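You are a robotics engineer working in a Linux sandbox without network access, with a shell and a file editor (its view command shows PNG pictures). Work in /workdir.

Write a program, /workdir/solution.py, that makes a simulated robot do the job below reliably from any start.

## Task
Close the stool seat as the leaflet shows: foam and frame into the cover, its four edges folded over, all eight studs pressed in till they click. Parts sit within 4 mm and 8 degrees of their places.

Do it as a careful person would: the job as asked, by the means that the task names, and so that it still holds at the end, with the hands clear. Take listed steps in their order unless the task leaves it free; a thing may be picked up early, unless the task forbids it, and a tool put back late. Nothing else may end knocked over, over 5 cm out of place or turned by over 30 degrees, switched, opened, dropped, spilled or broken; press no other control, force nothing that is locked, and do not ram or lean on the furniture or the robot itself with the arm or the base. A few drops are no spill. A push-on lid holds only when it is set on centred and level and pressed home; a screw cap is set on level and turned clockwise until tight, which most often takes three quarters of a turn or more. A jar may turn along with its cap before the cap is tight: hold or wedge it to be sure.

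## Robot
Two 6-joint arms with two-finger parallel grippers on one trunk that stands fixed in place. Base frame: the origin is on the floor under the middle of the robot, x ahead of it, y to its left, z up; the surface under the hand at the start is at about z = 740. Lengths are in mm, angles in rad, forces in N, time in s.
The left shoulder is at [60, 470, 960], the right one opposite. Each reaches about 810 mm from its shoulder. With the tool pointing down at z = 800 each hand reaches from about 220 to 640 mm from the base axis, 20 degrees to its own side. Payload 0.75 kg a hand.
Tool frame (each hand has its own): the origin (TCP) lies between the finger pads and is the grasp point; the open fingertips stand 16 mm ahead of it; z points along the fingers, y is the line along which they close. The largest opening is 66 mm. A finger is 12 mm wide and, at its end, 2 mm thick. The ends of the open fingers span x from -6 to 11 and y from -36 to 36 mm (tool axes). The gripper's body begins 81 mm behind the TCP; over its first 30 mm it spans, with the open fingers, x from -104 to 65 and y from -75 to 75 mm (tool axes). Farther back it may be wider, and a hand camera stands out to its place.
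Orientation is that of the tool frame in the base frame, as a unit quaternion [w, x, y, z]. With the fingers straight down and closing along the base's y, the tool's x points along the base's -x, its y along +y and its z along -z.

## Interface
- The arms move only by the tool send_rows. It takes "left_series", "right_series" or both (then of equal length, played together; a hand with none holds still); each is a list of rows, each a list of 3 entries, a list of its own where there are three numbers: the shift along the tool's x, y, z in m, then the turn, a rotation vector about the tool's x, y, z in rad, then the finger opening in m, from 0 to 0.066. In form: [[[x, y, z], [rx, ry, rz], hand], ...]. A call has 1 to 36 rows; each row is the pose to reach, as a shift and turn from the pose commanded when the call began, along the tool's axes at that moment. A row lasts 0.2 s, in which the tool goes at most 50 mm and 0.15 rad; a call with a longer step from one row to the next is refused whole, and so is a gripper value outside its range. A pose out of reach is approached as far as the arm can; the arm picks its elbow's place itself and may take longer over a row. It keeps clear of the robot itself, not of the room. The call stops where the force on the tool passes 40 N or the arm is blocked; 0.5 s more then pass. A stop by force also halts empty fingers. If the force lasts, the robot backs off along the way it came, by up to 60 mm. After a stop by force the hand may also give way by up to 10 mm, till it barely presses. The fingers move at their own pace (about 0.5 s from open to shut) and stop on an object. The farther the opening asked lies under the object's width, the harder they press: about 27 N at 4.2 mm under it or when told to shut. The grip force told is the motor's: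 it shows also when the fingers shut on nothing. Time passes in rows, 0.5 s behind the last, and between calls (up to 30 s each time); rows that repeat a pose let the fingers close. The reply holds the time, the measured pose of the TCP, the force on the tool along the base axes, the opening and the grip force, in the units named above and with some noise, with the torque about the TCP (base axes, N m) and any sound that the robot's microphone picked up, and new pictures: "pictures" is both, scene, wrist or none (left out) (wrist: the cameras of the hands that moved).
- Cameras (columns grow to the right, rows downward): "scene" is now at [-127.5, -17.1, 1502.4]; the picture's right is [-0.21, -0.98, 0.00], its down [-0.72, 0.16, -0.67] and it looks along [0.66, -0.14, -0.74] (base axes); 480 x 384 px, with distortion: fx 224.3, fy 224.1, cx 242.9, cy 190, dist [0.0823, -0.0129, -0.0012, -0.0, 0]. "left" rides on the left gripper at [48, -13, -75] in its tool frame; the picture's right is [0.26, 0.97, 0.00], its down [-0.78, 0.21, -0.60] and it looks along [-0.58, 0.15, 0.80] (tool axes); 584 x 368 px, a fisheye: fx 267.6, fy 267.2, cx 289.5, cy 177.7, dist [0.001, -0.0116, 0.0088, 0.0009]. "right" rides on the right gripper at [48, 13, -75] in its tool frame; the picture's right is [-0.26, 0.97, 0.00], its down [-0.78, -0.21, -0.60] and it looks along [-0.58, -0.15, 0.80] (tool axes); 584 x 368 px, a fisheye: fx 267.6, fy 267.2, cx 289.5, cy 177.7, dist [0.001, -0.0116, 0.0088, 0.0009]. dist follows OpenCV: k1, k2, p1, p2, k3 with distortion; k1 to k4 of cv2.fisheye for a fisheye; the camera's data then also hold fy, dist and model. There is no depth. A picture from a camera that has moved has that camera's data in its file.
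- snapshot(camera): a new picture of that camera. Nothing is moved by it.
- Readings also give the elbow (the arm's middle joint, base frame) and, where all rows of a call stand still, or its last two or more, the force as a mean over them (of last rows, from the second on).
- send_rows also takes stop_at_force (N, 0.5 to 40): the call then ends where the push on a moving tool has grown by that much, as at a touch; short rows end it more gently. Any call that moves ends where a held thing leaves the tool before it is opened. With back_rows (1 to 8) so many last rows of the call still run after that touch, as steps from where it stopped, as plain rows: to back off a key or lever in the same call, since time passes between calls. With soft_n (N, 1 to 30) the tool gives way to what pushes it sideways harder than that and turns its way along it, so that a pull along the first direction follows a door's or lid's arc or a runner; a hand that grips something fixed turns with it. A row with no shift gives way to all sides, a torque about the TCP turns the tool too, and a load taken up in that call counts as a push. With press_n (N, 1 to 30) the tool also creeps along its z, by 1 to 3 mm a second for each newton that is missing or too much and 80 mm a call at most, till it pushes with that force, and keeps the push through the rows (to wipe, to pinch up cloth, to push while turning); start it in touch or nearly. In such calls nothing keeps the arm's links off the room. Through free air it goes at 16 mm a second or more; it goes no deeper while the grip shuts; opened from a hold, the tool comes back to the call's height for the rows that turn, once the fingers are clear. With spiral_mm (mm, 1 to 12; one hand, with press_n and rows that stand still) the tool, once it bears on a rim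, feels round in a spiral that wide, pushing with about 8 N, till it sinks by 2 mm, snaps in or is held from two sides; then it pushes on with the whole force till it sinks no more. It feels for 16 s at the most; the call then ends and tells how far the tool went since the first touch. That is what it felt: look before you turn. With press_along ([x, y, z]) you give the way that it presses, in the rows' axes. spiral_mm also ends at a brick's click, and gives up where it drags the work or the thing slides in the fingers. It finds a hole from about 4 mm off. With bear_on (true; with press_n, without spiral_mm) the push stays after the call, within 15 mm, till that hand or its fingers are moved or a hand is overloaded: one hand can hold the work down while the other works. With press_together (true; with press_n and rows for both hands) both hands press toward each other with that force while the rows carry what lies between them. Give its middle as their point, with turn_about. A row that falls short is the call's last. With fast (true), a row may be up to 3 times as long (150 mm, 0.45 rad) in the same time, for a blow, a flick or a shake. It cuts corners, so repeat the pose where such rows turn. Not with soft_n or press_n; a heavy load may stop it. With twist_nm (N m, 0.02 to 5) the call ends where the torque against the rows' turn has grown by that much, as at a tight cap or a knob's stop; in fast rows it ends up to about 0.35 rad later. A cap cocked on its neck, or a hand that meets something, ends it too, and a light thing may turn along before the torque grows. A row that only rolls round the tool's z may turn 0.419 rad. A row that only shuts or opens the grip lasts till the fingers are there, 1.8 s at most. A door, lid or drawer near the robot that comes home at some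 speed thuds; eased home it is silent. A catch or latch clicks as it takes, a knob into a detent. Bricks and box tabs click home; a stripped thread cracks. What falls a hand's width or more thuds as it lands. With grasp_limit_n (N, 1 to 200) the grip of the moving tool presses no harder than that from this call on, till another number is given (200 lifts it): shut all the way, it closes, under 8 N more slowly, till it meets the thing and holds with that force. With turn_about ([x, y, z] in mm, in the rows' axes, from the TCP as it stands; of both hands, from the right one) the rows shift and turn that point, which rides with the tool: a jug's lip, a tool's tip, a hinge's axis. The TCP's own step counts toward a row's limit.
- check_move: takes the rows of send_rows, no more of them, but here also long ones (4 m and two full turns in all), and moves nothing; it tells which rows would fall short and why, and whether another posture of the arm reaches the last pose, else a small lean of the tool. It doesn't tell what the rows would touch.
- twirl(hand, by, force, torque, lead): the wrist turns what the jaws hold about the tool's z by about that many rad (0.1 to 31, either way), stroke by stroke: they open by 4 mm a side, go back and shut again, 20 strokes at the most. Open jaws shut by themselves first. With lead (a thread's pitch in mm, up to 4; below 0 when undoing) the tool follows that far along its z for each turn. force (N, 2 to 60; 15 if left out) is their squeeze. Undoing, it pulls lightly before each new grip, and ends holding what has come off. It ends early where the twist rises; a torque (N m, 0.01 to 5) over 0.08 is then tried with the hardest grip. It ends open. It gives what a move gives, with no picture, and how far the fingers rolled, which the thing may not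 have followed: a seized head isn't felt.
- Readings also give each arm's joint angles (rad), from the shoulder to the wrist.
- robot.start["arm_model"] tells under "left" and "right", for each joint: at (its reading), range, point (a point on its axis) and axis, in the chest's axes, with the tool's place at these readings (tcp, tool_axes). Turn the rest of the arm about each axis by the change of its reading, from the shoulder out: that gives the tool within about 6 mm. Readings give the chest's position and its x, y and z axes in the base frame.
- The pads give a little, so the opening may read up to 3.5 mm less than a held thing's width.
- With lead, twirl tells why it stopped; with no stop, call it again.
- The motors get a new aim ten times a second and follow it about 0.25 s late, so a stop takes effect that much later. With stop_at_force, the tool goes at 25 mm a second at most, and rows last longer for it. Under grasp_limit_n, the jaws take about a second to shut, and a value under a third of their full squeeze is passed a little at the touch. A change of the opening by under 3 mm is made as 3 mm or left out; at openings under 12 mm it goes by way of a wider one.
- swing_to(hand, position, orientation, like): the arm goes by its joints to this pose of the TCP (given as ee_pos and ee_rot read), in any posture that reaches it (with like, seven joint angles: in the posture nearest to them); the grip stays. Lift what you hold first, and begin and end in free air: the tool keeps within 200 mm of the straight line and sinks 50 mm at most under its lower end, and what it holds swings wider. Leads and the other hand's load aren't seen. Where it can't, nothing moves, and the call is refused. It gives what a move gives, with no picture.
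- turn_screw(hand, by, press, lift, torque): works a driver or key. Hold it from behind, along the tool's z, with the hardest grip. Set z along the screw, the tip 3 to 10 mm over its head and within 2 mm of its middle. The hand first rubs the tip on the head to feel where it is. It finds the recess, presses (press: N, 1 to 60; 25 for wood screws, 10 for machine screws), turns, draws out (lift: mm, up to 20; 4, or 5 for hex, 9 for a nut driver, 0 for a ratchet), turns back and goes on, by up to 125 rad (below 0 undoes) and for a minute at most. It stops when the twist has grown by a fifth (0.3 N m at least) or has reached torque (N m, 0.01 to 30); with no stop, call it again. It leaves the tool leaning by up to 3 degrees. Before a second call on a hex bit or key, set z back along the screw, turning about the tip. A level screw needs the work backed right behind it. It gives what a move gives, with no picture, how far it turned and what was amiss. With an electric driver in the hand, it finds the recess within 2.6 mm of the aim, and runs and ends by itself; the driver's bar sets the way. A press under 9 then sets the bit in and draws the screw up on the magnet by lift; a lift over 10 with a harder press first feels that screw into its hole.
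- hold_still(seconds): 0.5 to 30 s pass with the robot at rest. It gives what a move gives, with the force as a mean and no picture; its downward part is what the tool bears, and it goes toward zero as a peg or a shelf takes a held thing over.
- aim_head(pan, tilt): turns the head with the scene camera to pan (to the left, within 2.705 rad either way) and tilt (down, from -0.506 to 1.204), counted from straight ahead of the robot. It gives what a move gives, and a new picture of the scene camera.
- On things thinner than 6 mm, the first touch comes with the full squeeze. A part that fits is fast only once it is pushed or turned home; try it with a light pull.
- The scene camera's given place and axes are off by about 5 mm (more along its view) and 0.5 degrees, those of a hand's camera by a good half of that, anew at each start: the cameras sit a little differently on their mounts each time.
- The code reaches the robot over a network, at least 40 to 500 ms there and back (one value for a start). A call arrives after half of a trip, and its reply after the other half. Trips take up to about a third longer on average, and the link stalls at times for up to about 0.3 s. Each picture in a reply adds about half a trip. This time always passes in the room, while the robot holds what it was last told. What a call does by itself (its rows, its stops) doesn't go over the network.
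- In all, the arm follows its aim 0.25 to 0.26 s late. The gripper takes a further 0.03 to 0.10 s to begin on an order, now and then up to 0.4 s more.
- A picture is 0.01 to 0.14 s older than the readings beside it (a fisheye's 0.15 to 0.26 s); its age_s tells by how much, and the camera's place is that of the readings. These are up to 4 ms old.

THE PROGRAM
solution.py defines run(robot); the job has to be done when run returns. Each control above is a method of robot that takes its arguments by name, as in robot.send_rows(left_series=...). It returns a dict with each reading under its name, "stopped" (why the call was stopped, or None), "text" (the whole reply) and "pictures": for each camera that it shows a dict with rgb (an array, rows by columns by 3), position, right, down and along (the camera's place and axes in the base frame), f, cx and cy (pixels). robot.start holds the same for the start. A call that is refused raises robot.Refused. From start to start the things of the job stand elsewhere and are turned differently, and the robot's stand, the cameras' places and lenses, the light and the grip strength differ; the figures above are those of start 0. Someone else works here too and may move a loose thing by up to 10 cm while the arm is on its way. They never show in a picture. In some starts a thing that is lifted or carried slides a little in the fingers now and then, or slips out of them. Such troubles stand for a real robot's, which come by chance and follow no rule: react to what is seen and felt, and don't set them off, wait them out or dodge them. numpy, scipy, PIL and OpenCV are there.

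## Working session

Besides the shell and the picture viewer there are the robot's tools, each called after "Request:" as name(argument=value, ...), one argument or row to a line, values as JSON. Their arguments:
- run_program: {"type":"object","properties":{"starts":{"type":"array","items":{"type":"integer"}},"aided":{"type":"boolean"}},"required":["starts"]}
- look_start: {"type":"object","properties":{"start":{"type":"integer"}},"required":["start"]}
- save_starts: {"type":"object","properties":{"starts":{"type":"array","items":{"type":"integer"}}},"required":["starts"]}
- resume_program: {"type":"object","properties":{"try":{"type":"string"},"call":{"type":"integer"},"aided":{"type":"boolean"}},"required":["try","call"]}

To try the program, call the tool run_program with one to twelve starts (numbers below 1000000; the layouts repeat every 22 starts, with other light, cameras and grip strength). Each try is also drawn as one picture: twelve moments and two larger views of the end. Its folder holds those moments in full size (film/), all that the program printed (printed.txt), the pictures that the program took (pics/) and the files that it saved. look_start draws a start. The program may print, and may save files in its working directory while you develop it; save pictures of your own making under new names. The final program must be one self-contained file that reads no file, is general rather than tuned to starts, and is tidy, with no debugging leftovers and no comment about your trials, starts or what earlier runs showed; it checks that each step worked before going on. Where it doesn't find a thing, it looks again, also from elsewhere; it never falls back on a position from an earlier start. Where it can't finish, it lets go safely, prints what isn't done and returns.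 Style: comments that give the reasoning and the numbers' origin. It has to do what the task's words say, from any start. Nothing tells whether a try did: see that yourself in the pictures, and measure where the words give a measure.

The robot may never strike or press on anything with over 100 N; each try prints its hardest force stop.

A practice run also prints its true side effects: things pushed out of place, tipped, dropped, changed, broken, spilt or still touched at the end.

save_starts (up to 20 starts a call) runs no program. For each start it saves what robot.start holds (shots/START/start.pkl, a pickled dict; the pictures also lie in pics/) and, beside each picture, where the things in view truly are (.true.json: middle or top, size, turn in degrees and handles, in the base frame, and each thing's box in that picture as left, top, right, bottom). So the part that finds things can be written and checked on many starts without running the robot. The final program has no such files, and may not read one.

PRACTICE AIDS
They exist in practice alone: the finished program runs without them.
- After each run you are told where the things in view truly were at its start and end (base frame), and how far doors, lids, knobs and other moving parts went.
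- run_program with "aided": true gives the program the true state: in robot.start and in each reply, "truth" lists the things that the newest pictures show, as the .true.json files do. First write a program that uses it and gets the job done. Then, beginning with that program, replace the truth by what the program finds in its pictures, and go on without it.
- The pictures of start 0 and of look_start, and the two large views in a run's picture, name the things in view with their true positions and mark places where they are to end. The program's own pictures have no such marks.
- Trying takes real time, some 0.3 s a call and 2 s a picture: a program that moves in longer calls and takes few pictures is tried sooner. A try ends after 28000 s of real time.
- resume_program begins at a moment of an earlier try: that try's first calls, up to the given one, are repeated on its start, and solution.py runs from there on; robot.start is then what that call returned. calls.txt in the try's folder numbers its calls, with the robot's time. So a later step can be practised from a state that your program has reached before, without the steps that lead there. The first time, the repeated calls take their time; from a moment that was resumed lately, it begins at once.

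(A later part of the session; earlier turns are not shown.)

```bash
cd /workdir; wc -l src/*.py dev/*.py; cat src/10_geometry.py src/20_edges.py src/25_shapes.py
```

```text
   225 src/10_geometry.py
   151 src/20_edges.py
    79 src/25_shapes.py
    94 src/27_studs.py
   119 src/30_map.py
    91 src/40_room.py
   190 src/50_arm.py
   457 src/60_cell.py
   295 src/70_parts.py
   328 src/80_setting.py
    65 src/90_job.py
    19 dev/ed.py
    24 dev/exp.py
    13 dev/lay.py
    24 dev/lib.py
    36 dev/pl.py
    89 dev/runner.py
    13 dev/sheet.py
    17 dev/t1.py
   189 dev/t2.py
  2518 total
import itertools

import cv2
import numpy as np
from scipy.ndimage import gaussian_filter1d
from scipy.optimize import nnls
from scipy.spatial.distance import cdist
from scipy.spatial.transform import Rotation

DEG = np.pi / 180
TABLE = 740.0
UP = np.array([0.0, 0.0, 1.0])


class Trouble(Exception):
    """A step did not work; the message says what is wrong."""


# ---------------------------------------------------------------- geometry

def rot_y(a):
    c, s = np.cos(a), np.sin(a)
    return np.array([[c, 0, s], [0, 1, 0], [-s, 0, c]])


def rot_z(a):
    c, s = np.cos(a), np.sin(a)
    return np.array([[c, -s, 0], [s, c, 0], [0, 0, 1]])


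def rot(vector):
    return cv2.Rodrigues(np.asarray(vector, float))[0]


def rot_vector(R):
    return Rotation.from_matrix(R).as_rotvec()


def unit(v):
    return v / (np.linalg.norm(v, axis=-1, keepdims=True) + 1e-12)


def wrap(a, period=2 * np.pi):
    return (a + period / 2) % period - period / 2


def heading(a):
    return np.array([np.cos(a), np.sin(a), 0.0])


def bearing(v):
    return np.arctan2(v[1], v[0])


def grid(*axes):
    return np.stack(np.meshgrid(*axes, indexing="ij"), -1).reshape(-1, len(axes))


def tool_axes(azimuth, lean=0.0):
    """Tool closing level and across the azimuth, its tips leant that way.

    With a positive lean the hand camera is on the low side of the hand."""
    return rot_z(azimuth) @ rot_y(np.pi - lean)


class Pose:
    """Axes R and origin p. pose(points) and pose * other carry into the outer frame."""

    def __init__(self, R=np.eye(3), p=(0, 0, 0)):
        self.R, self.p = R, np.array(p, float)

    def __call__(self, points):
        return np.asarray(points, float) @ self.R.T + self.p

    def __mul__(self, other):
        return Pose(self.R @ other.R, self(other.p))

    def __invert__(self):
        return Pose(self.R.T, -self.p @ self.R)

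    def __add__(self, shift):
        return Pose(self.R, self.p + shift)

    def back(self, distance):
        return self + -distance * self.R[:, 2]

    def toward(self, other, share):
        turn = rot(rot_vector(other.R @ self.R.T) * share)
        return Pose(turn @ self.R, self.p + (other.p - self.p) * share)

    def apart(self, other, lever):
        """The distance to another pose; a turn counts as the shift at a lever's end."""
        return np.linalg.norm(np.r_[other.p - self.p, lever * rot_vector(other.R @ self.R.T)])

    @property
    def yaw(self):
        return bearing(self.R[:, 0])

    @property
    def tilt(self):
        return np.arccos(np.clip(self.R[2, 2], -1, 1))


def level(x, y, yaw, z=TABLE):
    return Pose(rot_z(yaw), (x, y, z))


def pinned(R, point, place):
    """The pose with axes R that has a point of its own at a place."""
    return Pose(R, place - R @ point)


# The arm, as robot.start["arm_model"] and the readings give it: base yaw,
# shoulder, elbow and a roll-pitch-roll wrist. The left arm's yaw and rolls
# count the other way round.
SIDE = {"right": 1, "left": -1}
UPPER_ARM, UPPER_BEND = np.hypot(300, 59.55), np.arctan2(59.55, 300)
FOREARM, HAND = 300.0, 199.7


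def shoulder(hand):
    return np.array([60.0, -470.0 * SIDE[hand], 960.0])


def links(hand, q):
    """Elbow, wrist, TCP, tool axes and the six joint axes."""
    s = SIDE[hand]
    base = rot_z(s * q[0])
    elbow = shoulder(hand) + base @ rot_y(q[1] + UPPER_BEND)[:, 2] * UPPER_ARM
    forearm = base @ rot_y(q[1] + q[2])
    wrist = elbow + forearm[:, 2] * FOREARM
    rolled = forearm @ rot_z(s * q[3])
    R = rolled @ rot_y(q[4]) @ rot_z(s * q[5])
    axes = np.array([s * UP, base[:, 1], base[:, 1], s * forearm[:, 2],
                     rolled[:, 1], s * R[:, 2]])
    return elbow, wrist, wrist + R[:, 2] * HAND, R, axes


def forward(hand, q):
    p, R = links(hand, q)[2:4]
    return Pose(R, p)


def jacobian(hand, q):
    """Shift of the TCP (mm) and turn (rad) for each joint, 6 x 6."""
    elbow, wrist, p, _, axes = links(hand, q)
    pivots = np.array([shoulder(hand)] * 2 + [elbow] + [wrist] * 3)
    return np.vstack([np.cross(axes, p - pivots).T, axes.T])


def inverse(hand, tool):
    """Joint angles with the elbow up and the wrist bent down, or None."""
    s = SIDE[hand]
    w = tool.p - tool.R[:, 2] * HAND - shoulder(hand)
    d = np.linalg.norm(w)
    if not 100 < d < UPPER_ARM + FOREARM - 0.5:
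        return None
    yaw, slope = np.arctan2(w[1], w[0]), np.arccos(w[2] / d)
    upper = slope - np.arccos((UPPER_ARM**2 + d * d - FOREARM**2) / (2 * UPPER_ARM * d))
    fore = slope + np.arccos((FOREARM**2 + d * d - UPPER_ARM**2) / (2 * FOREARM * d))
    M = (rot_z(yaw) @ rot_y(fore)).T @ tool.R
    return np.array([s * yaw, upper - UPPER_BEND, fore - upper + UPPER_BEND,
                     s * np.arctan2(M[1, 2], M[0, 2]), np.arccos(np.clip(M[2, 2], -1, 1)),
                     s * np.arctan2(M[2, 1], -M[2, 0])])


def read_joints(reply, hand):
    """The joint readings (0.09 degree steps), refined by the finer TCP reading."""
    q = np.delete(np.array(reply[hand + "_joint angles"], float), 2)
    J = jacobian(hand, q)[:3]
    miss = np.array(reply[hand + "_ee_pos"]) - forward(hand, q).p
    return q + J.T @ np.linalg.solve(J @ J.T + 1e4 * np.eye(3), miss)


def sample(image, uv, how=cv2.INTER_LINEAR):
    """The grey image at pixel positions uv (..., 2); 0 outside it."""
    count = uv.size // 2
    rows = np.zeros((count // 256 + 1, 256, 2), np.float32)     # remap takes no long lists
    rows.reshape(-1, 2)[:count] = uv.reshape(-1, 2)
    return cv2.remap(image, rows, None, how).ravel()[:count].reshape(uv.shape[:-1])


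class Picture:
    """A picture with its lens and its camera's pose."""

    def __init__(self, name, data):
        self.name = name
        self.rgb = np.asarray(data["rgb"], np.float32)
        # The grey studs are dark in this; shadows keep their colour and stay lighter.
        self.vivid = self.rgb.max(2) + np.ptp(self.rgb, axis=2)
        self.fisheye = data["model"] == "fisheye"
        self.f = np.array([data["f"], data["fy"]])
        self.c = np.array([data["cx"], data["cy"]])
        self.k = np.array(data["dist"], float)
        u, _, v = np.linalg.svd(np.array([data["right"], data["down"], data["along"]]).T)
        self.camera = self.told = Pose(u @ v, data["position"])
        self.q = self.gap = None                            # of the hand that took it
        self.free = np.ones(self.rgb.shape[:2], np.uint8)   # 0 where the robot hides the room

    def pixels(self, X):
        """Pixels of points given in the camera's axes."""
        k = self.k
        if self.fisheye:
            r = np.hypot(X[..., 0], X[..., 1]) + 1e-9
            t = np.minimum(np.arctan2(r, X[..., 2]), 1.5)
            scale = t * np.polyval([k[3], k[2], k[1], k[0], 1], t * t) / r
            return X[..., :2] * scale[..., None] * self.f + self.c
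        xy = X[..., :2] / np.maximum(X[..., 2:], 1.0)
        x, y = xy[..., 0], xy[..., 1]
        r2 = np.minimum(x * x + y * y, 4.0)
        m = 1 + r2 * (k[0] + r2 * (k[1] + r2 * k[4]))
        return np.stack([x * m + 2 * k[2] * x * y + k[3] * (r2 + 2 * x * x),
                         y * m + k[2] * (r2 + 2 * y * y) + 2 * k[3] * x * y], -1) * self.f + self.c

    def project(self, X):
        return self.pixels((~self.camera)(X))

    def scale(self, X):
        """Pixels for a millimetre at these points."""
        return self.f[0] / np.linalg.norm(X - self.camera.p, axis=-1)

    def shows(self, X):
        return sample(self.free, self.project(X), cv2.INTER_NEAREST) > 0


# ---------------------------------------------------------------- fitting outlines to pictures

class Outline:
    """Points on the edges of a thing: place, tangent, the way to the darker side, the
    normal of the face that has to be seen for the edge to count, and a part's number."""

    def __init__(self, points, tangents, darker, normals, part=-1):
        self.points, self.tangents, self.darker, self.normals = self.vectors = [
            np.broadcast_to(np.asarray(a, float), np.shape(points))
            for a in (points, tangents, darker, normals)]
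        self.part = np.broadcast_to(part, len(points))

    def moved(self, pose):
        return Outline(pose(self.points), *(a @ pose.R.T for a in self.vectors[1:]), self.part)

    def only(self, keep):
        return Outline(*(a[keep] for a in self.vectors), self.part[keep])


def joined(outlines, part=None):
    outlines = list(outlines)
    return Outline(*(np.vstack(a) for a in zip(*(o.vectors for o in outlines))),
                   np.concatenate([o.part for o in outlines]) if part is None else part)


def quarter(k):
    return Pose(rot_z(k * np.pi / 2))


def line(a, b, darker, normal=UP, step=6.0, inset=3.0):
    a, b = np.array(a, float), np.array(b, float)
    length = np.linalg.norm(b - a)
    s = np.linspace(inset, length - inset, max(2, int(length / step)))
    return Outline(a + s[:, None] * unit(b - a), unit(b - a), darker, normal)


def rectangle(half, z, darker, inset, normal=UP):
    """darker is +1 for outside and -1 for inside; the normal is that of the side at +x."""
    return joined(line([half[k % 2], -half[1 - k % 2], z], [half[k % 2], half[1 - k % 2], z],
                       [darker, 0, 0], normal, inset=inset).moved(quarter(k)) for k in range(4))


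def hole(centre, radius, count, normal=UP):
    out = np.array([heading(a) for a in np.arange(count) * 2 * np.pi / count])
    return Outline(out * radius + centre, np.cross(UP, out), -out, normal)


def find_edges(pic, grey, outline, reach, free):
    """Looks across each point of an outline (camera axes) for the step to darker.

    Gives which points are in view, which have a step, its pixel and the way across."""
    X = outline.points
    uv = pic.pixels(X)
    along = unit(pic.pixels(X + 0.5 * outline.tangents) - uv)
    across = np.stack([-along[:, 1], along[:, 0]], 1)
    across *= np.sign(((pic.pixels(X + 0.5 * outline.darker) - uv) * across).sum(1))[:, None]
    s = np.arange(-reach - 2, reach + 2.01, 0.5)
    grid = uv[:, None] + s[:, None] * across[:, None]
    profile = sum(sample(grey, grid + k * along[:, None]) for k in (-1, 0, 1)) / 3
    open_view = sample(free, grid, cv2.INTER_NEAREST) > 0
    fall = -2 * gaussian_filter1d(profile, 1.6, axis=1, order=1) * open_view
    fall[:, :3] = fall[:, -3:] = 0
    n = np.arange(len(X))
    i = (fall * np.exp(-0.5 * (s / reach) ** 2)).argmax(1)
    for _ in range(3):                      # from the weighted peak to the true one
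        i = np.clip(i, 1, len(s) - 2)
        i = i + (fall[n, i + 1] > fall[n, i]) - 1 * (fall[n, i - 1] > fall[n, i])
    i = np.clip(i, 1, len(s) - 2)
    a, b, c = fall[n, i - 1], fall[n, i], fall[n, i + 1]
    offset = s[i] + 0.25 * (a - c) / np.minimum(a - 2 * b + c, -1e-6)
    seen = open_view[:, len(s) // 2] & ((unit(X) * outline.normals).sum(1) < -0.12)
    # The grain gives slopes of 1 to 2 grey levels a pixel; real edges give over 10.
    found = seen & (b > 5) & (a > 0) & (c > 0) & (np.abs(offset) <= reach)
    return seen, found, uv + across * offset[:, None], across


class Fit:
    """Fits the pose of an outline to a picture's edges, within shrinking reaches (px).

    It may be off the expected pose by so many mm along and degrees about its own axes.
    A warp (points, part, *values) may also change its shape, by values of the sizes in `play`.
    One more number takes up the glare, by which bright faces look up to 0.5 px too large."""

    def __init__(self, pic, grey, outline, expected, reaches, mm, degrees,
                 free=None, start=None, warp=None, play=()):
        free = pic.free if free is None else free
        origin = ~pic.camera * expected
        spread = np.r_[np.broadcast_to(mm, 3), np.broadcast_to(degrees, 3) * DEG, 0.3, play]

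        def pose(x):
            return origin * Pose(rot(x[3:6]), x[:3])

        def points(x):
            return pose(x)(warp(outline.points, outline.part, *x[7:]) if warp else outline.points)

        def misses(x):
            return (((pic.pixels(points(x)) - uv) * across).sum(1) + x[6])[found]

        x = np.zeros(len(spread)) if start is None else start
        for reach in reaches:
            now = Outline(points(x), *outline.moved(pose(x)).vectors[1:])
            seen, found, uv, across = find_edges(pic, grey, now, reach, free)
            scatter = max(0.25, reach / 6)
            for _ in range(3):
                r = misses(x)
                J = np.array([misses(x + 1e-3 * e) - r for e in np.diag(spread)]).T / 1e-3
                w = 1 / (scatter**2 + r * r)                # Cauchy weights
                x = x - spread * np.linalg.solve(J.T * w @ J + np.eye(len(x)), J.T @ (w * r) + x / spread)
        self.x, self.surprise = x, ((x / spread) ** 2).sum()
        self.relative, self.pose = pose(x), pic.camera * pose(x)
        self.points, self.part, self.uv, self.across = points(x), outline.part, uv, across
        self.seen, self.good = seen, found.copy()
        self.good[found] = np.abs(misses(x)) < 0.8
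        self.count = int(self.good.sum())
        self.share = self.count / max(seen.sum(), 1)


def search(pic, grey, outline, around, span, turns, cell, best):
    """The likeliest poses of an outline within span (x, y) of a pose, in that pose's plane.

    The picture is laid out as top views, one for each height in the outline, and
    the fall in brightness across the outline is summed for every place and turn."""
    pad = int(np.abs(outline.points[:, :2]).max() * 1.42 / cell) + 2
    nx, ny = (2 * int(s / cell) + 1 for s in span)
    xs, ys = (cell * (np.arange(n + 2 * pad) - pad - n // 2) for n in (nx, ny))
    grey = cv2.GaussianBlur(grey, (0, 0), 1.5 if pic.fisheye else 0.5)
    levels = np.round(outline.points[:, 2] / 5) * 5
    falls = {}
    for z in np.unique(levels):
        uv = pic.project(around(grid(xs, ys, [z]))).reshape(len(xs), len(ys), 2)
        free = cv2.erode(sample(pic.free, uv, cv2.INTER_NEAREST), np.ones((3, 3), np.uint8))
        fall = -np.array(np.gradient(sample(grey, uv)))
        fall *= free / (np.hypot(*fall) + 12)       # all clear edges count alike
        falls[z] = [cv2.GaussianBlur(f, (0, 0), 0.9) for f in fall]
    scores = np.zeros((len(turns), nx, ny), np.float32)
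    for score, turn in zip(scores, turns):
        turned = outline.moved(Pose(rot_z(turn)))
        cells = np.round(turned.points[:, :2] / cell).astype(int) + pad
        ways = unit(turned.darker[:, :2]).astype(np.float32)
        for (i, j), way, z in zip(cells[::2], ways[::2], levels[::2]):
            for k in (0, 1):
                score += way[k] * falls[z][k][i:i + nx, j:j + ny]
    poses = []
    for _ in range(best):
        k, i, j = np.unravel_index(scores.argmax(), scores.shape)
        poses.append(around * level(xs[i + pad], ys[j + pad], turns[k], 0))
        scores[np.abs(wrap(turns - turns[k], np.pi)) < 7 * DEG,
               max(i - 3, 0):i + 4, max(j - 3, 0):j + 4] = -1e9
    return poses


# ---------------------------------------------------------------- the parts
# All sizes are measured in the hand cameras' pictures. A part's own x runs along
# its longer side, and its origin lies under its middle.

RIM = 49.0                      # height of the cover's wall, where the edges hinge
HINGE = (141.0, 126.0)          # of the short (0, 2) and the long edges (1, 3)
OPEN = 134 * DEG                # an edge as it lies at first
SEATS = {"foam": 4.0, "frame": 44.0}    # the heights at which they lie in the cover
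FRAME_TOP, SEAT_TOP = 64.0, 68.0        # the frame's upper face, and a folded edge's
WINDOW = (81.0, 71.0)           # half the frame's opening; the webbing is at its bottom
SIZES = {"foam": (135, 120, 40), "frame": (136, 121, 20), "block": (90, 20, 24)}
HOLES = np.array([(x * a, y * b, 0.0) for x, y in ((70, 102), (117, 58)) for b in (1, -1) for a in (1, -1)])
EDGE_HOLES = (4, 6), (0, 1), (5, 7), (2, 3)
OUT = np.array([1.0, 0.0, 0.0])
INSIDE = 4                      # the part number of what is not outline; the edges have 0 to 3

FOAM = joined([rectangle(SIZES["foam"], 40, 1, 14), joined([hole([x, 0, 40], 23, 32) for x in (37, -37)], INSIDE)])
FRAME_MIDDLE = joined([rectangle(WINDOW, 20, -1, 8)] + [hole(c + 20 * UP, 3.4, 8) for c in HOLES], INSIDE)
FRAME = joined([rectangle(SIZES["frame"], 20, 1, 10), FRAME_MIDDLE])
EYELET = hole([0, 0, 0], 7.25, 40)
BLOCK = rectangle(SIZES["block"], 24, 1, 3)
# The leaflet is an A3 board that leans back by 30 degrees; its origin is under its front edge.
LEAFLET = joined([line([2, -210, 4], [2, 210, 4], -OUT, step=12),
                  line([150, -210, 261], [150, 210, 261], OUT, step=12),
                  line([2, 210, 4], [150, 210, 261], [0, 1, 0], step=14),
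                  line([2, -210, 4], [150, -210, 261], [0, -1, 0], step=14)])
OUTLINES = {"foam": FOAM, "frame": FRAME, "block": BLOCK, "leaflet": LEAFLET}
# Weights of red, green and blue: wood is red against the table, but less blue than the cover.
COLOURS = {"cover": (0.33, 0, 0.67), "block": (1.2, 0, -0.8), "eyelet": (-1, 0, 2)}


def frame_shifted(points, part, x, y, turn):
    return np.where((part == INSIDE)[:, None], level(x, y, turn, 0)(points), points)


def squashed(points, part, share):
    return points * [1 - share, 1, 1]


def edge_outline(k, folded):
    """Cover edge k: it rises 14 mm from the hinge, then runs 41.5 mm inward."""
    half, spacing = ((84.7, 58), (99.8, 70))[k % 2]
    if folded:      # its upper face with the eyelets' dark rings, and its fold against the table
        z = SEAT_TOP - RIM
        parts = [line([-39, -half, z], [-39, half, z], -OUT, step=8),
                 line([-1, -half - 22, z - 0.7], [-1, half + 22, z - 0.7], OUT, -OUT, step=10)]
        parts += [hole([-24, s * spacing, z + 0.2], 7.25, 16) for s in (1, -1)]
    else:           # its lower face with the mitres and the eyelets' holes
        parts = [line([-41.5, -half, 13.9], [-41.5, half, 13.9], -OUT, -UP)]
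        for s in (1, -1):
            parts += [line([-41.5, s * half, 13.9], [-15.5, s * (half + 26), 13.9], [-1, s, 0], -UP, 4),
                      hole([-26.4, s * spacing, 13.9], 4.9, 10, -UP)]
    return joined(parts, k).moved(quarter(k) * Pose(rot_y(0 if folded else OPEN), [HINGE[k % 2], 0, RIM]))


def finger_outline(gap):
    """The three edges by which the hand camera sees each fingertip, in tool axes."""
    parts = []
    for s in (1, -1):
        far, near, outer = ([x, s * (gap / 2 + y), 16] for x, y in ((-1.7, 0), (7.8, 0), (7.8, 2.3)))
        parts += [line(far, np.add(far, [-10.7, s * 2.9, -30]), [0, s, 0], -UP, 2.6, 4.5),
                  line(far, near, [0, s, -0.2], -UP, 1.5, 1.5),
                  line(outer, np.add(outer, [5.2, s * 10.5, -25]), [-1, 0, -0.5], -UP, 2.2, 4)]
    return joined(parts)


def finger_hulls(gap):
    """Corners of each finger's blade and of its root, in tool axes."""
    blade = [(x, y, 16) for x in (-1.7, 7.8) for y in (0, 2.3)]
    heel = [(x, y, -44) for x in (-23.2, 20.3) for y in (5.9, 27.4)]
    root = [(x, y, z) for x in (-24, 26) for y in (6, 44) for z in (-42, -74)]
    return [(np.array(hull, float) + [0, gap / 2, 0]) * [1, s, 1]
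            for hull in (blade + heel, root) for s in (1, -1)]


TIP = np.array([3.0, 0.0, 16.0])        # midway between the fingertips' ends, in tool axes
PINCH = np.array([3.0, 0.0, 12.0])      # where they take a stud's head
```

```bash
cd /workdir; cat src/40_room.py src/50_arm.py
```

```text
# ---------------------------------------------------------------- keeping clear

JOINT_LOW = np.array([-3.05, -1.815, 0.035, -3.05, 0.0, -3.05])
JOINT_HIGH = np.array([3.05, 1.222, 3.107, 3.05, 2.2, 3.05])
# Kept in hand at the joints' ends: the readings' error, a straight elbow, a straight wrist.
JOINT_SPARE_LOW = np.array([0.1, 0.1, 0.42, 0.1, 0.3, 0.1])
JOINT_SPARE_HIGH = np.array([0.1, 0.06, 0.2, 0.1, 0.08, 0.1])
JOINT_REACH = np.array([600, 600, 450, 200, 200, 100])      # mm that the hand moves for a rad


def within_range(q):
    return (q is not None and (q > JOINT_LOW + JOINT_SPARE_LOW).all()
            and (q < JOINT_HIGH - JOINT_SPARE_HIGH).all())


def awkward(q):
    """Near a straight elbow or wrist, small moves of the hand need large ones of the joints."""
    return 4 * max(1.1 - q[2], 0) ** 2 + 8 * max(0.8 - q[4], 0) ** 2 + 0.1 * (q[3] ** 2 + q[5] ** 2)


def hand_balls(hand, gap):
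    """The gripper as balls (x, y, z, radius) in tool axes; the first 20 are the fingers."""
    finger = np.array([(0, 1.2, 14.5, 1.6), (6.2, 1.2, 14.5, 1.6), (-2, 3.5, 7, 3), (7, 3.5, 7, 3),
                       (-5, 6.5, -4, 5), (7.5, 6.5, -4, 5), (-8, 10.5, -20, 7.5), (8, 10.5, -20, 7.5),
                       (-12, 16, -40, 12), (10, 16, -40, 12)]) + [0, gap / 2, 0, 0]
    roots = np.array([(x, gap / 2 + 22, -62, 18) for x in (-8, 8)])
    rail = [(x, y, -94, 18) for x in (-14, 14) for y in (-60, -30, 0, 30, 60)]
    body = [(51, 13 * SIDE[hand], -85, 19), (-80, 0, -112, 31), (-45, 0, -112, 31),
            (0, 0, -130, 37), (0, 0, -165, 37), (0, 0, -HAND, 42)]
    mirror = [1, -1, 1, 1]
    return np.vstack([finger, finger * mirror, roots, roots * mirror, rail, body])


def moved_balls(balls, pose):
    return np.c_[pose(balls[:, :3]), balls[:, 3]]


def arm_balls(hand, q, tool_balls):
    elbow, wrist, p, R, _ = links(hand, q)
    forearm = wrist + np.outer(np.linspace(0.17, 1, 6), elbow - wrist)
    return np.vstack([moved_balls(tool_balls, Pose(R, p)), np.c_[forearm, np.full(6, 45)]])


def slab_balls(size):
    """Balls that fill a part of a half length, half width and height."""
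    x, y, r = size[0], size[1], size[2] / 2
    return grid(np.linspace(r - x, x - r, 9), np.linspace(r - y, y - r, 8), [r], [r])


def box(pose, low, high):
    """A box (middle, half sizes, axes) between two corners in the axes of a pose."""
    low, high = np.array(low, float), np.array(high, float)
    return pose((low + high) / 2), (high - low) / 2, pose.R


class Obstacles:
    def __init__(self, boxes, balls):
        self.middles, self.halves, self.axes = (np.array(part) for part in zip(*boxes))
        self.balls = np.vstack([np.zeros((1, 4))] + balls)

    def local(self, points):
        return (points[None] - self.middles[:, None]) @ self.axes

    def gaps(self, balls):
        """From each of these balls to the nearest obstacle; negative where they overlap."""
        beyond = np.abs(self.local(balls[:, :3])) - self.halves[:, None]
        to_boxes = np.linalg.norm(np.maximum(beyond, 0), axis=2) + np.minimum(beyond.max(2), 0)
        to_balls = cdist(balls[:, :3], self.balls[:, :3]) - self.balls[:, 3]
        return np.minimum(to_boxes.min(0), to_balls.min(1)) - balls[:, 3]

    def hide(self, eye, points):
        """Which of the points an eye cannot see."""
        start = self.local(eye[None])
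        way = self.local(points) - start + 1e-9
        low, high = ((s * self.halves[:, None] - start) / way for s in (-1, 1))
        enter, leave = np.minimum(low, high).max(2), np.maximum(low, high).min(2)
        hidden = (np.maximum(enter, 0) < np.minimum(leave, 1)).any(0)
        ways, to_balls = points - eye, self.balls[:, :3] - eye
        along = np.clip(ways @ to_balls.T / (ways**2).sum(1)[:, None], 0, 1)
        apart = np.linalg.norm(along[..., None] * ways[:, None] - to_balls, axis=2)
        return hidden | (apart < self.balls[:, 3]).any(1)


FLOOR = level(0, 0, 0)
TABLE_TOP = box(FLOOR, (-500, -1500, -300), (1500, 1500, 0))
# The robot's own base plate, the post of its head and the feet of its arms.
PLATE = 181.0
TRUNK = [box(FLOOR, (-400, -640, 0), (PLATE, 640, 97)), box(FLOOR, (-260, -70, 0), (-60, 70, 560))]
TRUNK += [box(level(60, -470 * s, 0), (-110, -85, 0), (75, 85, 270)) for s in (1, -1)]


# ---------------------------------------------------------------- moving an arm

# N m per rad, from the force read against how far a command lay beyond the table.
STIFFNESS = np.array([220.0, 220.0, 220.0, 60.0, 60.0, 60.0])


def friction_lag(hand, q, way):
    """By how much each joint rests off its command after moving that way (+1, -1).

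    Measured in free air. The shoulder's friction grows with the lever of the hand's weight."""
    _, wrist, _, R, _ = links(hand, q)
    lever = np.hypot(*(wrist + 90 * R[:, 2] - shoulder(hand))[:2]) / 1000
    falling = np.array([0.17, 0.2 + 4.7 * lever, 0.65, 0.2, 0.4, 0.2])
    rising = np.array([-0.17, 0.25, -0.05, -0.2, -0.1, -0.2])
    return (rising + falling + way * (rising - falling)) / 2 * DEG


class Arm:
    """Moves one arm in true coordinates, making up for its errors and its friction."""

    def __init__(self, robot, hand, chart):
        self.robot, self.hand, self.map = robot, hand, chart
        self.gap = 66.0
        self.holds = None                       # the name of its load
        self.gripped = self.held = None         # the load's pose in tool axes, at first and now
        self.snaps = 0                          # how many have been heard
        self.take(robot.start)
        self.aim = self.read.copy()             # the joints as last commanded
        self.way = np.zeros(6)                  # how each joint last moved
        self.sag = np.zeros(6)                  # lag beyond the friction's, as under a load

    def take(self, reply):
        self.reply = reply
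        self.read = read_joints(reply, self.hand)
        self.width = reply[self.hand + "_finger_gap"]
        self.force = np.array(reply[self.hand + "_force"], float)
        self.snaps += "snap" in str(reply.get("heard"))

    @property
    def q(self):
        return self.map.true_joints(self.hand, self.read)

    @property
    def pose(self):
        return forward(self.hand, self.q)

    def balls(self, loaded=True):
        """The hand and its load, in tool axes."""
        balls = hand_balls(self.hand, max(self.gap, self.width))
        if self.holds and loaded:
            load = STUD_BALLS if self.holds == "stud" else slab_balls(SIZES[self.holds])
            balls = np.vstack([balls, moved_balls(load, self.held)])
        return balls

    def joints(self, tool):
        q = inverse(self.hand, tool)
        if q is None:
            raise Trouble("a place is out of the %s arm's reach" % self.hand)
        return q

    def send(self, aims, **options):
        """Plays commanded joint angles as rows."""
        steps = []
        for a, b in zip([self.aim] + aims, aims):       # a row may go 50 mm and 0.15 rad
            size = forward(self.hand, a).apart(forward(self.hand, b), 333) / 45
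            steps += list(np.linspace(a, b, int(size) + 2)[1:])
        for first in range(0, len(steps), 36):
            part, origin = steps[first:first + 36], ~forward(self.hand, self.aim)
            rows = [[(step.p / 1000).tolist(), rot_vector(step.R).tolist(), self.gap / 1000]
                    for step in (origin * forward(self.hand, a) for a in part)]
            self.take(self.robot.send_rows(**{self.hand + "_series": rows}, **options))
            self.aim = self.read.copy() if self.reply["stopped"] else part[-1].copy()
            if self.holds and self.width < 8:           # all that is carried is over 14 mm wide
                lost, self.holds = self.holds, None
                raise Trouble("the %s has slipped out of the fingers" % lost)
            if self.reply["stopped"]:
                raise Trouble("the %s arm was stopped: %s" % (self.hand, self.reply["stopped"]))

    def resync(self):
        """Rows count from the last command, which is known for sure only after a swing."""
        tool = forward(self.hand, self.aim)
        x, y, z, w = Rotation.from_matrix(tool.R).as_quat()
        self.take(self.robot.swing_to(hand=self.hand, position=tool.p.tolist(), orientation=[w, x, y, z],
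                                      like=np.insert(self.aim, 2, 0).tolist()))
        self.sag[:] = 0

    def grip(self, gap):
        """Sets the fingers, letting go of any load, and tells where they stop."""
        self.holds = None
        if gap != self.gap:
            self.gap = float(gap)
            self.send([self.aim] * 3)
        return self.width

    def carry(self, name, pose):
        self.holds = name
        self.gripped = self.held = ~self.pose * pose

    def follow(self, path, pace=28.0, free=True):
        """Leads the joints along a path of true angles, at `pace` mm a row.

        A joint stays put while its command lies within its friction band, so each
        command stands at that end of the band towards which the joint is to move.
        What lag is left in free air is made up for in the next move."""
        goals = np.array([self.read] + [self.map.read_joints(self.hand, q) for q in path])
        moves = np.array([jacobian(self.hand, (a + b) / 2) @ (b - a) for a, b in zip(goals, goals[1:])])
        lengths = np.maximum(np.linalg.norm(moves[:, :3], axis=1), 330 * np.linalg.norm(moves[:, 3:], axis=1))
        along = np.r_[0, np.cumsum(lengths + 1e-6)]
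        count = int(along[-1] / pace) + 1
        speeds = np.r_[0.35, 0.7, np.ones(count - 1), 0.7, 0.35] if along[-1] > 12 else np.ones(count)
        before, aim, aims = self.read, self.aim, []
        for s in np.cumsum(speeds) / speeds.sum() * along[-1]:
            goal = np.array([np.interp(s, along, g) for g in goals.T])
            moving = np.abs(goal - before) > 0.03 * DEG
            self.way = np.where(moving, np.sign(goal - before), self.way)
            before = np.where(moving, goal, before)
            aim = np.where(moving, goal - friction_lag(self.hand, goal, self.way) - self.sag, aim)
            aims.append(aim)
        moved = np.abs(aim - self.aim) > 1e-9
        self.send(aims + [aim] * int(along[-1] < 60))      # a row more lets it come to rest
        if free:
            lag = self.read - self.aim - friction_lag(self.hand, self.read, self.way)
            self.sag += moved * (0.3 if along[-1] > 100 else 0.7) * (lag - self.sag)

    def go(self, *tools, pace=15.0, free=True):
        """Moves the tool in straight lines from pose to pose."""
        path = []
        for a, b in zip((self.pose,) + tools, tools):
            path += [self.joints(a.toward(b, s)) for s in np.linspace(0, 1, int(a.apart(b, 170) / 10) + 2)[1:]]
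        self.follow(path, pace, free)

    def settle(self, tool, within=1.0, point=TIP, lever=80.0):
        """Corrects in free air until a point of the tool is that near its place.

        A turn counts as the shift at the lever's end. Joints are moved on the way
        they last went, where that will do, since turning one back is less exact."""
        for _ in range(5):
            now = self.pose
            miss = np.r_[tool(point) - now(point), lever * rot_vector(tool.R @ now.R.T)]
            if np.linalg.norm(miss * [1, 1, 0.6, 0.6, 0.6, 0.6]) < within:
                break
            J = jacobian(self.hand, self.q)
            J = np.vstack([J[:3] + np.cross(J[3:].T, now.R @ point).T, lever * J[3:]]) * DEG
            way = np.where(self.way == 0, 1, self.way)
            costs = np.diag(np.r_[np.full(6, 0.4), 1.5, 4, 2.5, 1.2, 1.2, 0.8])
            on_back = nnls(np.vstack([np.c_[J * way, -J * way], costs]), np.r_[miss, np.zeros(12)])[0]
            self.follow([self.q + way * (on_back[:6] - on_back[6:]) * DEG], 6)

    def reach(self, tool, pace=12.0, **options):
        self.go(tool, pace=pace)
        self.settle(tool, **options)

    def nudge(self, shift):
        """Shifts the command itself, which in contact changes the push."""
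        self.send(list(np.linspace(self.aim, self.joints(forward(self.hand, self.aim) + shift), 3)[1:]))

    def drive(self, tool, pace):
        """Goes to a pose against a load, adding to the command what the joints give."""
        way = unit(tool.p - self.pose.p)
        self.go(tool, pace=pace, free=False)
        for _ in range(5):
            short = (tool(TIP) - self.pose(TIP)) @ way
            if short < 1.5 or self.force @ way < -30:
                break
            self.nudge(min(short + 1, 8) * way)

    def push(self, force):
        """Adds a force (N) at the fingertips, by winding each joint up as far as that takes."""
        J = jacobian(self.hand, self.q)
        step = (J[:3].T + np.cross(J[3:].T, self.pose.R @ TIP)) @ force / 1000 / STIFFNESS
        self.send([self.aim + step / 2, self.aim + step])

    def look(self, margin=4):
        """A picture from the hand at rest, with the fingers masked."""
        self.send([self.aim] * 2, pictures="wrist")
        pic = Picture(self.hand, self.reply["pictures"][self.hand])
        pic.q, pic.gap = self.read, self.width
        return self.mask(self.map.correct(pic), margin)

    def mask(self, pic, margin):
        pic.free = np.zeros_like(pic.free)
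        cv2.circle(pic.free, tuple(int(c) for c in pic.c), 272, 1, -1)      # the fisheye's disc
        for hull in finger_hulls(pic.gap):
            edges = np.concatenate([np.linspace(a, b, 5) for a, b in itertools.combinations(hull, 2)])
            uv = pic.pixels((~self.map.seat(self.hand))(edges))
            cv2.fillConvexPoly(pic.free, cv2.convexHull(np.round(uv).astype(np.int32)), 0)
        pic.free = cv2.erode(pic.free, cv2.getStructuringElement(cv2.MORPH_ELLIPSE, (2 * margin + 1,) * 2))
        return pic
```

```bash
cd /workdir; cat src/27_studs.py src/30_map.py src/90_job.py
```

```text
# ---------------------------------------------------------------- seeing studs
# A stud's origin is the middle of its head, and its pin points along its -z.

def turned_shape(profile):
    return np.array([r * heading(a) + z * UP for r, z in profile for a in np.arange(36) * 10 * DEG])


STUD_HEAD = turned_shape([(8.5, 7), (10, 4.4), (10, -5.2)])
STUD_PIN = turned_shape([(3.1, -5.2), (2.9, -18.7), (1.6, -21)])
STUD_BALLS = np.array([(0, 0, 0.5, 10.5), (0, 0, -12, 3.5), (0, 0, -18, 3.5)])
PIN_TIP = np.array([0.0, 0.0, -21.0])
SUNK = SEAT_TOP + 6.0           # the origin's height in the cover, with the head on the eyelet
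# How a stud can rest (tilt, its origin's height): on its pin, on pin and rim, on its side, on its head.
RESTS = ((0, 21.0), (62, 11.3), (90, 10.0), (180, 7.0))
RING = np.array([heading(a)[:2] for a in np.arange(12) * 30 * DEG])


def silhouette(pic, stud):
    """The outline of a stud, in its own axes, as the picture's camera sees it."""
    shapes = STUD_HEAD, STUD_PIN
    pixels = [pic.project(stud(shape)).astype(np.float32) for shape in shapes]
    rings = [cv2.convexHull(uv, returnPoints=False)[:, 0] for uv in pixels]
    parts = []
    for k, (shape, uv, ring) in enumerate(zip(shapes, pixels, rings)):
        closed = np.r_[ring, ring[0]]
        along = np.r_[0, np.cumsum(np.linalg.norm(np.diff(uv[closed], axis=0), axis=1))]
        s = np.linspace(0, along[-1], (40, 24)[k], endpoint=False)
        points, ahead, behind = (np.array([np.interp(s + d, along, c, period=along[-1])
                                           for c in shape[closed].T]).T for d in (0, 0.7, -0.7))
        part = Outline(points, unit(ahead - behind), unit(shape.mean(0) - points),
                       unit((~stud)(pic.camera.p)), k)
        other = pixels[1 - k][rings[1 - k]]         # where head and pin overlap there is no edge
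        parts.append(part.only(np.array([cv2.pointPolygonTest(other, (float(u), float(v)), True) < -1.5
                                         for u, v in pic.project(stud(points))])))
    return joined(parts)


def fit_stud(pic, stud, mm, degrees, reach=4.0, pin=True):
    """Fits a stud whose outline is within reach (mm) of the expected one.

    A stud in full view scores about 45; shadows and corners stay under 20."""
    px = pic.scale(stud.p)
    around = np.median(sample(pic.vivid, pic.project(stud.p) + 15 * px * RING))
    grey = pic.vivid * np.clip(150 / (around + 1), 1, 4)        # dim places count alike
    fit = None
    for reaches in (np.maximum(np.array([1, 0.7, 0.4, 0]) * reach * px, 2), (2, 2)):
        outline = silhouette(pic, fit.pose if fit else stud)    # it changes with the pose
        fit = Fit(pic, grey, outline.only(pin | (outline.part == 0)), stud, reaches, mm, degrees,
                  start=fit.x if fit else None)
    fit.score = fit.count - 0.5 * (fit.seen.sum() - fit.count) - fit.surprise
    return fit


def dark_spots(pic, points):
    """Those points at which the picture has a dark disc of a head's size, best first.

    Each comes with the share of its rim that steps up to a brighter surround."""
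    uv, rim = pic.project(points)[:, None], 10 * pic.scale(points)[:, None, None] * RING
    light = np.log(cv2.GaussianBlur(pic.vivid, (0, 0), 0.7) + 3)
    inside = sample(light, uv + 0.75 * rim)
    step = sample(light, uv + 1.35 * rim) - np.maximum(inside, np.sort(inside, 1)[:, -3:-2])
    shares = (np.tanh(step / 0.3) * sample(pic.free, uv + 1.35 * rim, cv2.INTER_NEAREST)).mean(1)
    points, shares = points[shares > 0.4], shares[shares > 0.4]
    while len(shares):
        best = shares.argmax()
        yield points[best], shares[best]
        others = np.linalg.norm(points - points[best], axis=1) > 13
        points, shares = points[others], shares[others]


def along_ray(pic, stud, spot):
    """The stud, moved at its height to where the camera sees the spot."""
    ray = spot - pic.camera.p
    return Pose(stud.R, pic.camera.p + ray * (stud.p[2] - pic.camera.p[2]) / ray[2])


def make_out_stud(pic, spot, floor):
    """The best fit of a stud to a dark spot, among the ways in which it can rest."""
    def pin_shade(stud):
        uv, px = pic.project(stud(np.outer([0, -13, -16, -19], UP))), pic.scale(stud.p)
        aside = 6 * px * unit(uv[-1] - uv[0])[::-1] * [-1, 1]
        left, middle, right = (sample(pic.vivid, uv + k * aside) for k in (-1, 0, 1))
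        return (np.minimum(left, right) - middle)[np.linalg.norm(uv - uv[0], axis=1) > 11.5 * px].sum()

    fits = []
    for tilt, height in RESTS:
        # Where no pin shows, the first turn wins: the pin points away behind the head.
        turns = bearing(pic.camera.p - spot) + np.arange(24 if 0 < tilt < 180 else 1) * 15 * DEG
        stud = max((along_ray(pic, Pose(rot_z(turn) @ rot_y(tilt * DEG), (floor + height) * UP), spot)
                    for turn in turns), key=pin_shade)
        fits.append(fit_stud(pic, stud, 4, [12 if len(turns) > 1 else 3, 3, 0.01]))
    return max(fits, key=lambda fit: fit.score)


# ---------------------------------------------------------------- self-calibration

# The readings are off by a steady angle in each joint (most in the wrist), by a
# little sag under the hand's weight, and by the camera's seat on the hand. These
# are the sizes to expect: 6 offsets, 4 sags (rad per m of lever), 3 + 3 for the seat.
ARM_SPREAD = np.r_[np.array([2, 1, 1, 3, 2, 3]) * DEG, np.array([0.5, 0.5, 4, 2]) * DEG,
                   [4.0] * 3, [0.4 * DEG] * 3]
SCENE_SPREAD = np.r_[[6.0] * 3, [0.5 * DEG] * 3]
THING_SPREAD = np.array([40.0, 40.0, 0.3])
SLACK = np.r_[[0.4] * 3, [0.1 * DEG] * 3]       # what this model leaves unexplained


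def joint_error(hand, q, values):
    error = values[:6].copy()
    error[1:5] -= values[6:10] * jacobian(hand, q)[2, 1:5] / 1000
    return error


class Sighting:
    """Where a camera saw a thing on the table, or its own fingers (key None), and how surely."""

    def __init__(self, pic, fit, key):
        self.name, self.told, self.q = pic.name, pic.told, pic.q
        self.keys = (pic.name,) if key is None else (pic.name, key)
        self.relative, self.at, self.trust = fit.relative, None, 1.0
        X, across = fit.points[fit.good], fit.across[fit.good]
        uv = pic.pixels(X)
        slope = np.array([((pic.pixels(X + 0.01 * e) - uv) * across).sum(1) / 0.01
                          for e in np.eye(3)]).T
        J = np.c_[slope, np.cross(X, slope), np.ones(len(X))]
        miss = ((uv - fit.uv[fit.good]) * across).sum(1)
        # Neighbouring edge points err together, so each counts as 0.5 px only.
        doubt = np.linalg.inv(J.T @ J / 0.25 + np.diag(np.r_[[50.0] * 3, [0.3] * 3, 0.3] ** -2))
        self.best = -(doubt @ J.T @ miss / 0.25)[:6]
        self.weight = np.linalg.inv(np.linalg.cholesky(doubt[:6, :6] + np.diag(SLACK**2)))

    def misses(self, chart, values):
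        if len(self.keys) == 1:
            expected = ~chart.seat(self.name, values)
        else:
            expected = ~chart.camera(self.name, self.told, self.q, values[:-3]) * level(*values[-3:])
        miss = expected * ~self.relative
        return self.weight @ (np.r_[miss.p, rot_vector(miss.R)] - self.best)


class Map:
    """Estimates the arms' errors, the cameras' seats and the things' poses together.

    Each sighting ties a camera to a thing; all are solved by least squares."""

    def __init__(self, start):
        self.values, self.priors, self.seats, self.sightings = {}, {}, {}, []
        self.add("scene", np.zeros(6), SCENE_SPREAD)
        for hand in SIDE:
            self.add(hand, np.zeros(16), ARM_SPREAD)
            camera = Picture(hand, start["pictures"][hand]).told
            self.seats[hand] = ~forward(hand, read_joints(start, hand)) * camera

    def add(self, key, values, spread):
        self.values[key] = np.array(values, float)
        self.priors[key] = np.array(values, float), np.array(spread, float)

    def true_joints(self, hand, q):
        return q + joint_error(hand, q, self.values[hand])

    def read_joints(self, hand, q):
        return q - joint_error(hand, q - self.values[hand][:6], self.values[hand])

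    def seat(self, hand, values=None):
        """The camera's pose in tool axes."""
        values = self.values[hand] if values is None else values
        return Pose(rot(values[13:16]) @ self.seats[hand].R, self.seats[hand].p + values[10:13])

    def camera(self, name, told, q, values):
        if name == "scene":
            return Pose(rot(values[3:]) @ told.R, told.p + values[:3])
        return forward(name, q + joint_error(name, q, values)) * self.seat(name, values)

    def correct(self, pic):
        pic.camera = self.camera(pic.name, pic.told, pic.q, self.values[pic.name])
        return pic

    def note(self, pic, fit, key=None):
        if key is not None and key not in self.values:
            self.add(key, [*fit.pose.p[:2], fit.pose.yaw], THING_SPREAD)
        self.sightings.append(Sighting(pic, fit, key))
        self.solve()
        self.correct(pic)

    def forget_since(self, count):
        del self.sightings[count:]
        self.solve()

    def solve(self):
        keys = list(self.values)
        ends = np.cumsum([len(self.values[k]) for k in keys])
        where = {k: np.arange(e - len(self.values[k]), e) for k, e in zip(keys, ends)}
        prior, spread = (np.concatenate([self.priors[k][i] for k in keys]) for i in (0, 1))
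        x = np.concatenate([self.values[k] for k in keys])
        for _ in range(6):
            H, g = np.diag(spread ** -2.0), (x - prior) / spread**2
            for s in self.sightings:
                i = np.concatenate([where[k] for k in s.keys])
                if s.at is None or np.abs((x[i] - s.at) / spread[i]).max() > 0.15:
                    s.at, s.r = x[i], s.misses(self, x[i])
                    steps = spread[i] * 1e-4
                    s.J = np.array([s.misses(self, x[i] + e) - s.r
                                    for e in np.diag(steps)]).T / steps
                    r = s.r
                else:                                   # a sighting far off counts less
                    r = s.r + s.J @ (x[i] - s.at)
                    s.trust = 1 / (1 + r @ r / 40)
                H[np.ix_(i, i)] += s.trust * s.J.T @ s.J
                g[i] += s.trust * s.J.T @ r
            x = x - np.linalg.solve(H, g)
        for k in keys:
            self.values[k] = x[where[k]]


# ---------------------------------------------------------------- the job

class Job(Studder):
    def attempt(self, what, step, *arguments, tries=4):
        """Does a step; after a trouble it gets clear, looks round and tries again."""
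        for left in reversed(range(tries)):
            try:
                return step(*arguments)
            except (Trouble, self.robot.Refused) as trouble:
                print("%s: %s" % (what, trouble))
                if not left:
                    raise Trouble(what) from trouble
                self.recover()

    def get_clear(self):
        """Lets go of all but a load, and takes both hands up and aside."""
        for arm in sorted(self.arms.values(), key=lambda arm: arm.width):
            for step in (self.draw_back, self.park):
                try:
                    step(arm)
                except (Trouble, self.robot.Refused) as trouble:
                    print("getting clear: %s" % trouble)

    def draw_back(self, arm):
        if not arm.holds and arm.gap == 0 and arm.width > 8:
            arm.grip(min(arm.width + 16, 66))
        if arm.pose.p[2] < TABLE + 130:
            arm.go(arm.pose + 60 * UP, pace=8, free=False)
        arm.resync()

    def recover(self):
        self.get_clear()
        held = [arm.holds for arm in self.arms.values()]
        try:
            self.locate(*(name for name in PARTS if name in self.things and name not in held))
        except Trouble as trouble:
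            print("looking round: %s" % trouble)

    def set_studs(self):
        while len(self.filled) < len(HOLES):
            self.attempt("setting a stud", self.set_stud, tries=8)

    def press_studs(self):
        self.attempt("drawing the seat nearer", self.draw_cover, NEAR)
        for k in range(len(HOLES)):
            self.attempt("pressing a stud", self.press_stud, k)

    def run(self):
        self.attempt("looking round", self.survey)
        for name in "foam", "frame":
            self.attempt("putting the %s in" % name, self.put_in, name, tries=6)
        for k in 1, 3, 0, 2:        # the long edges first, as on the leaflet
            self.attempt("folding an edge", self.fold, k)
        self.set_studs()
        self.press_studs()
        self.park()


def run(robot):
    job = Job(robot)
    try:
        job.run()
    except Trouble as trouble:
        job.get_clear()
        print("Not done: %s, and all after it." % trouble)
```

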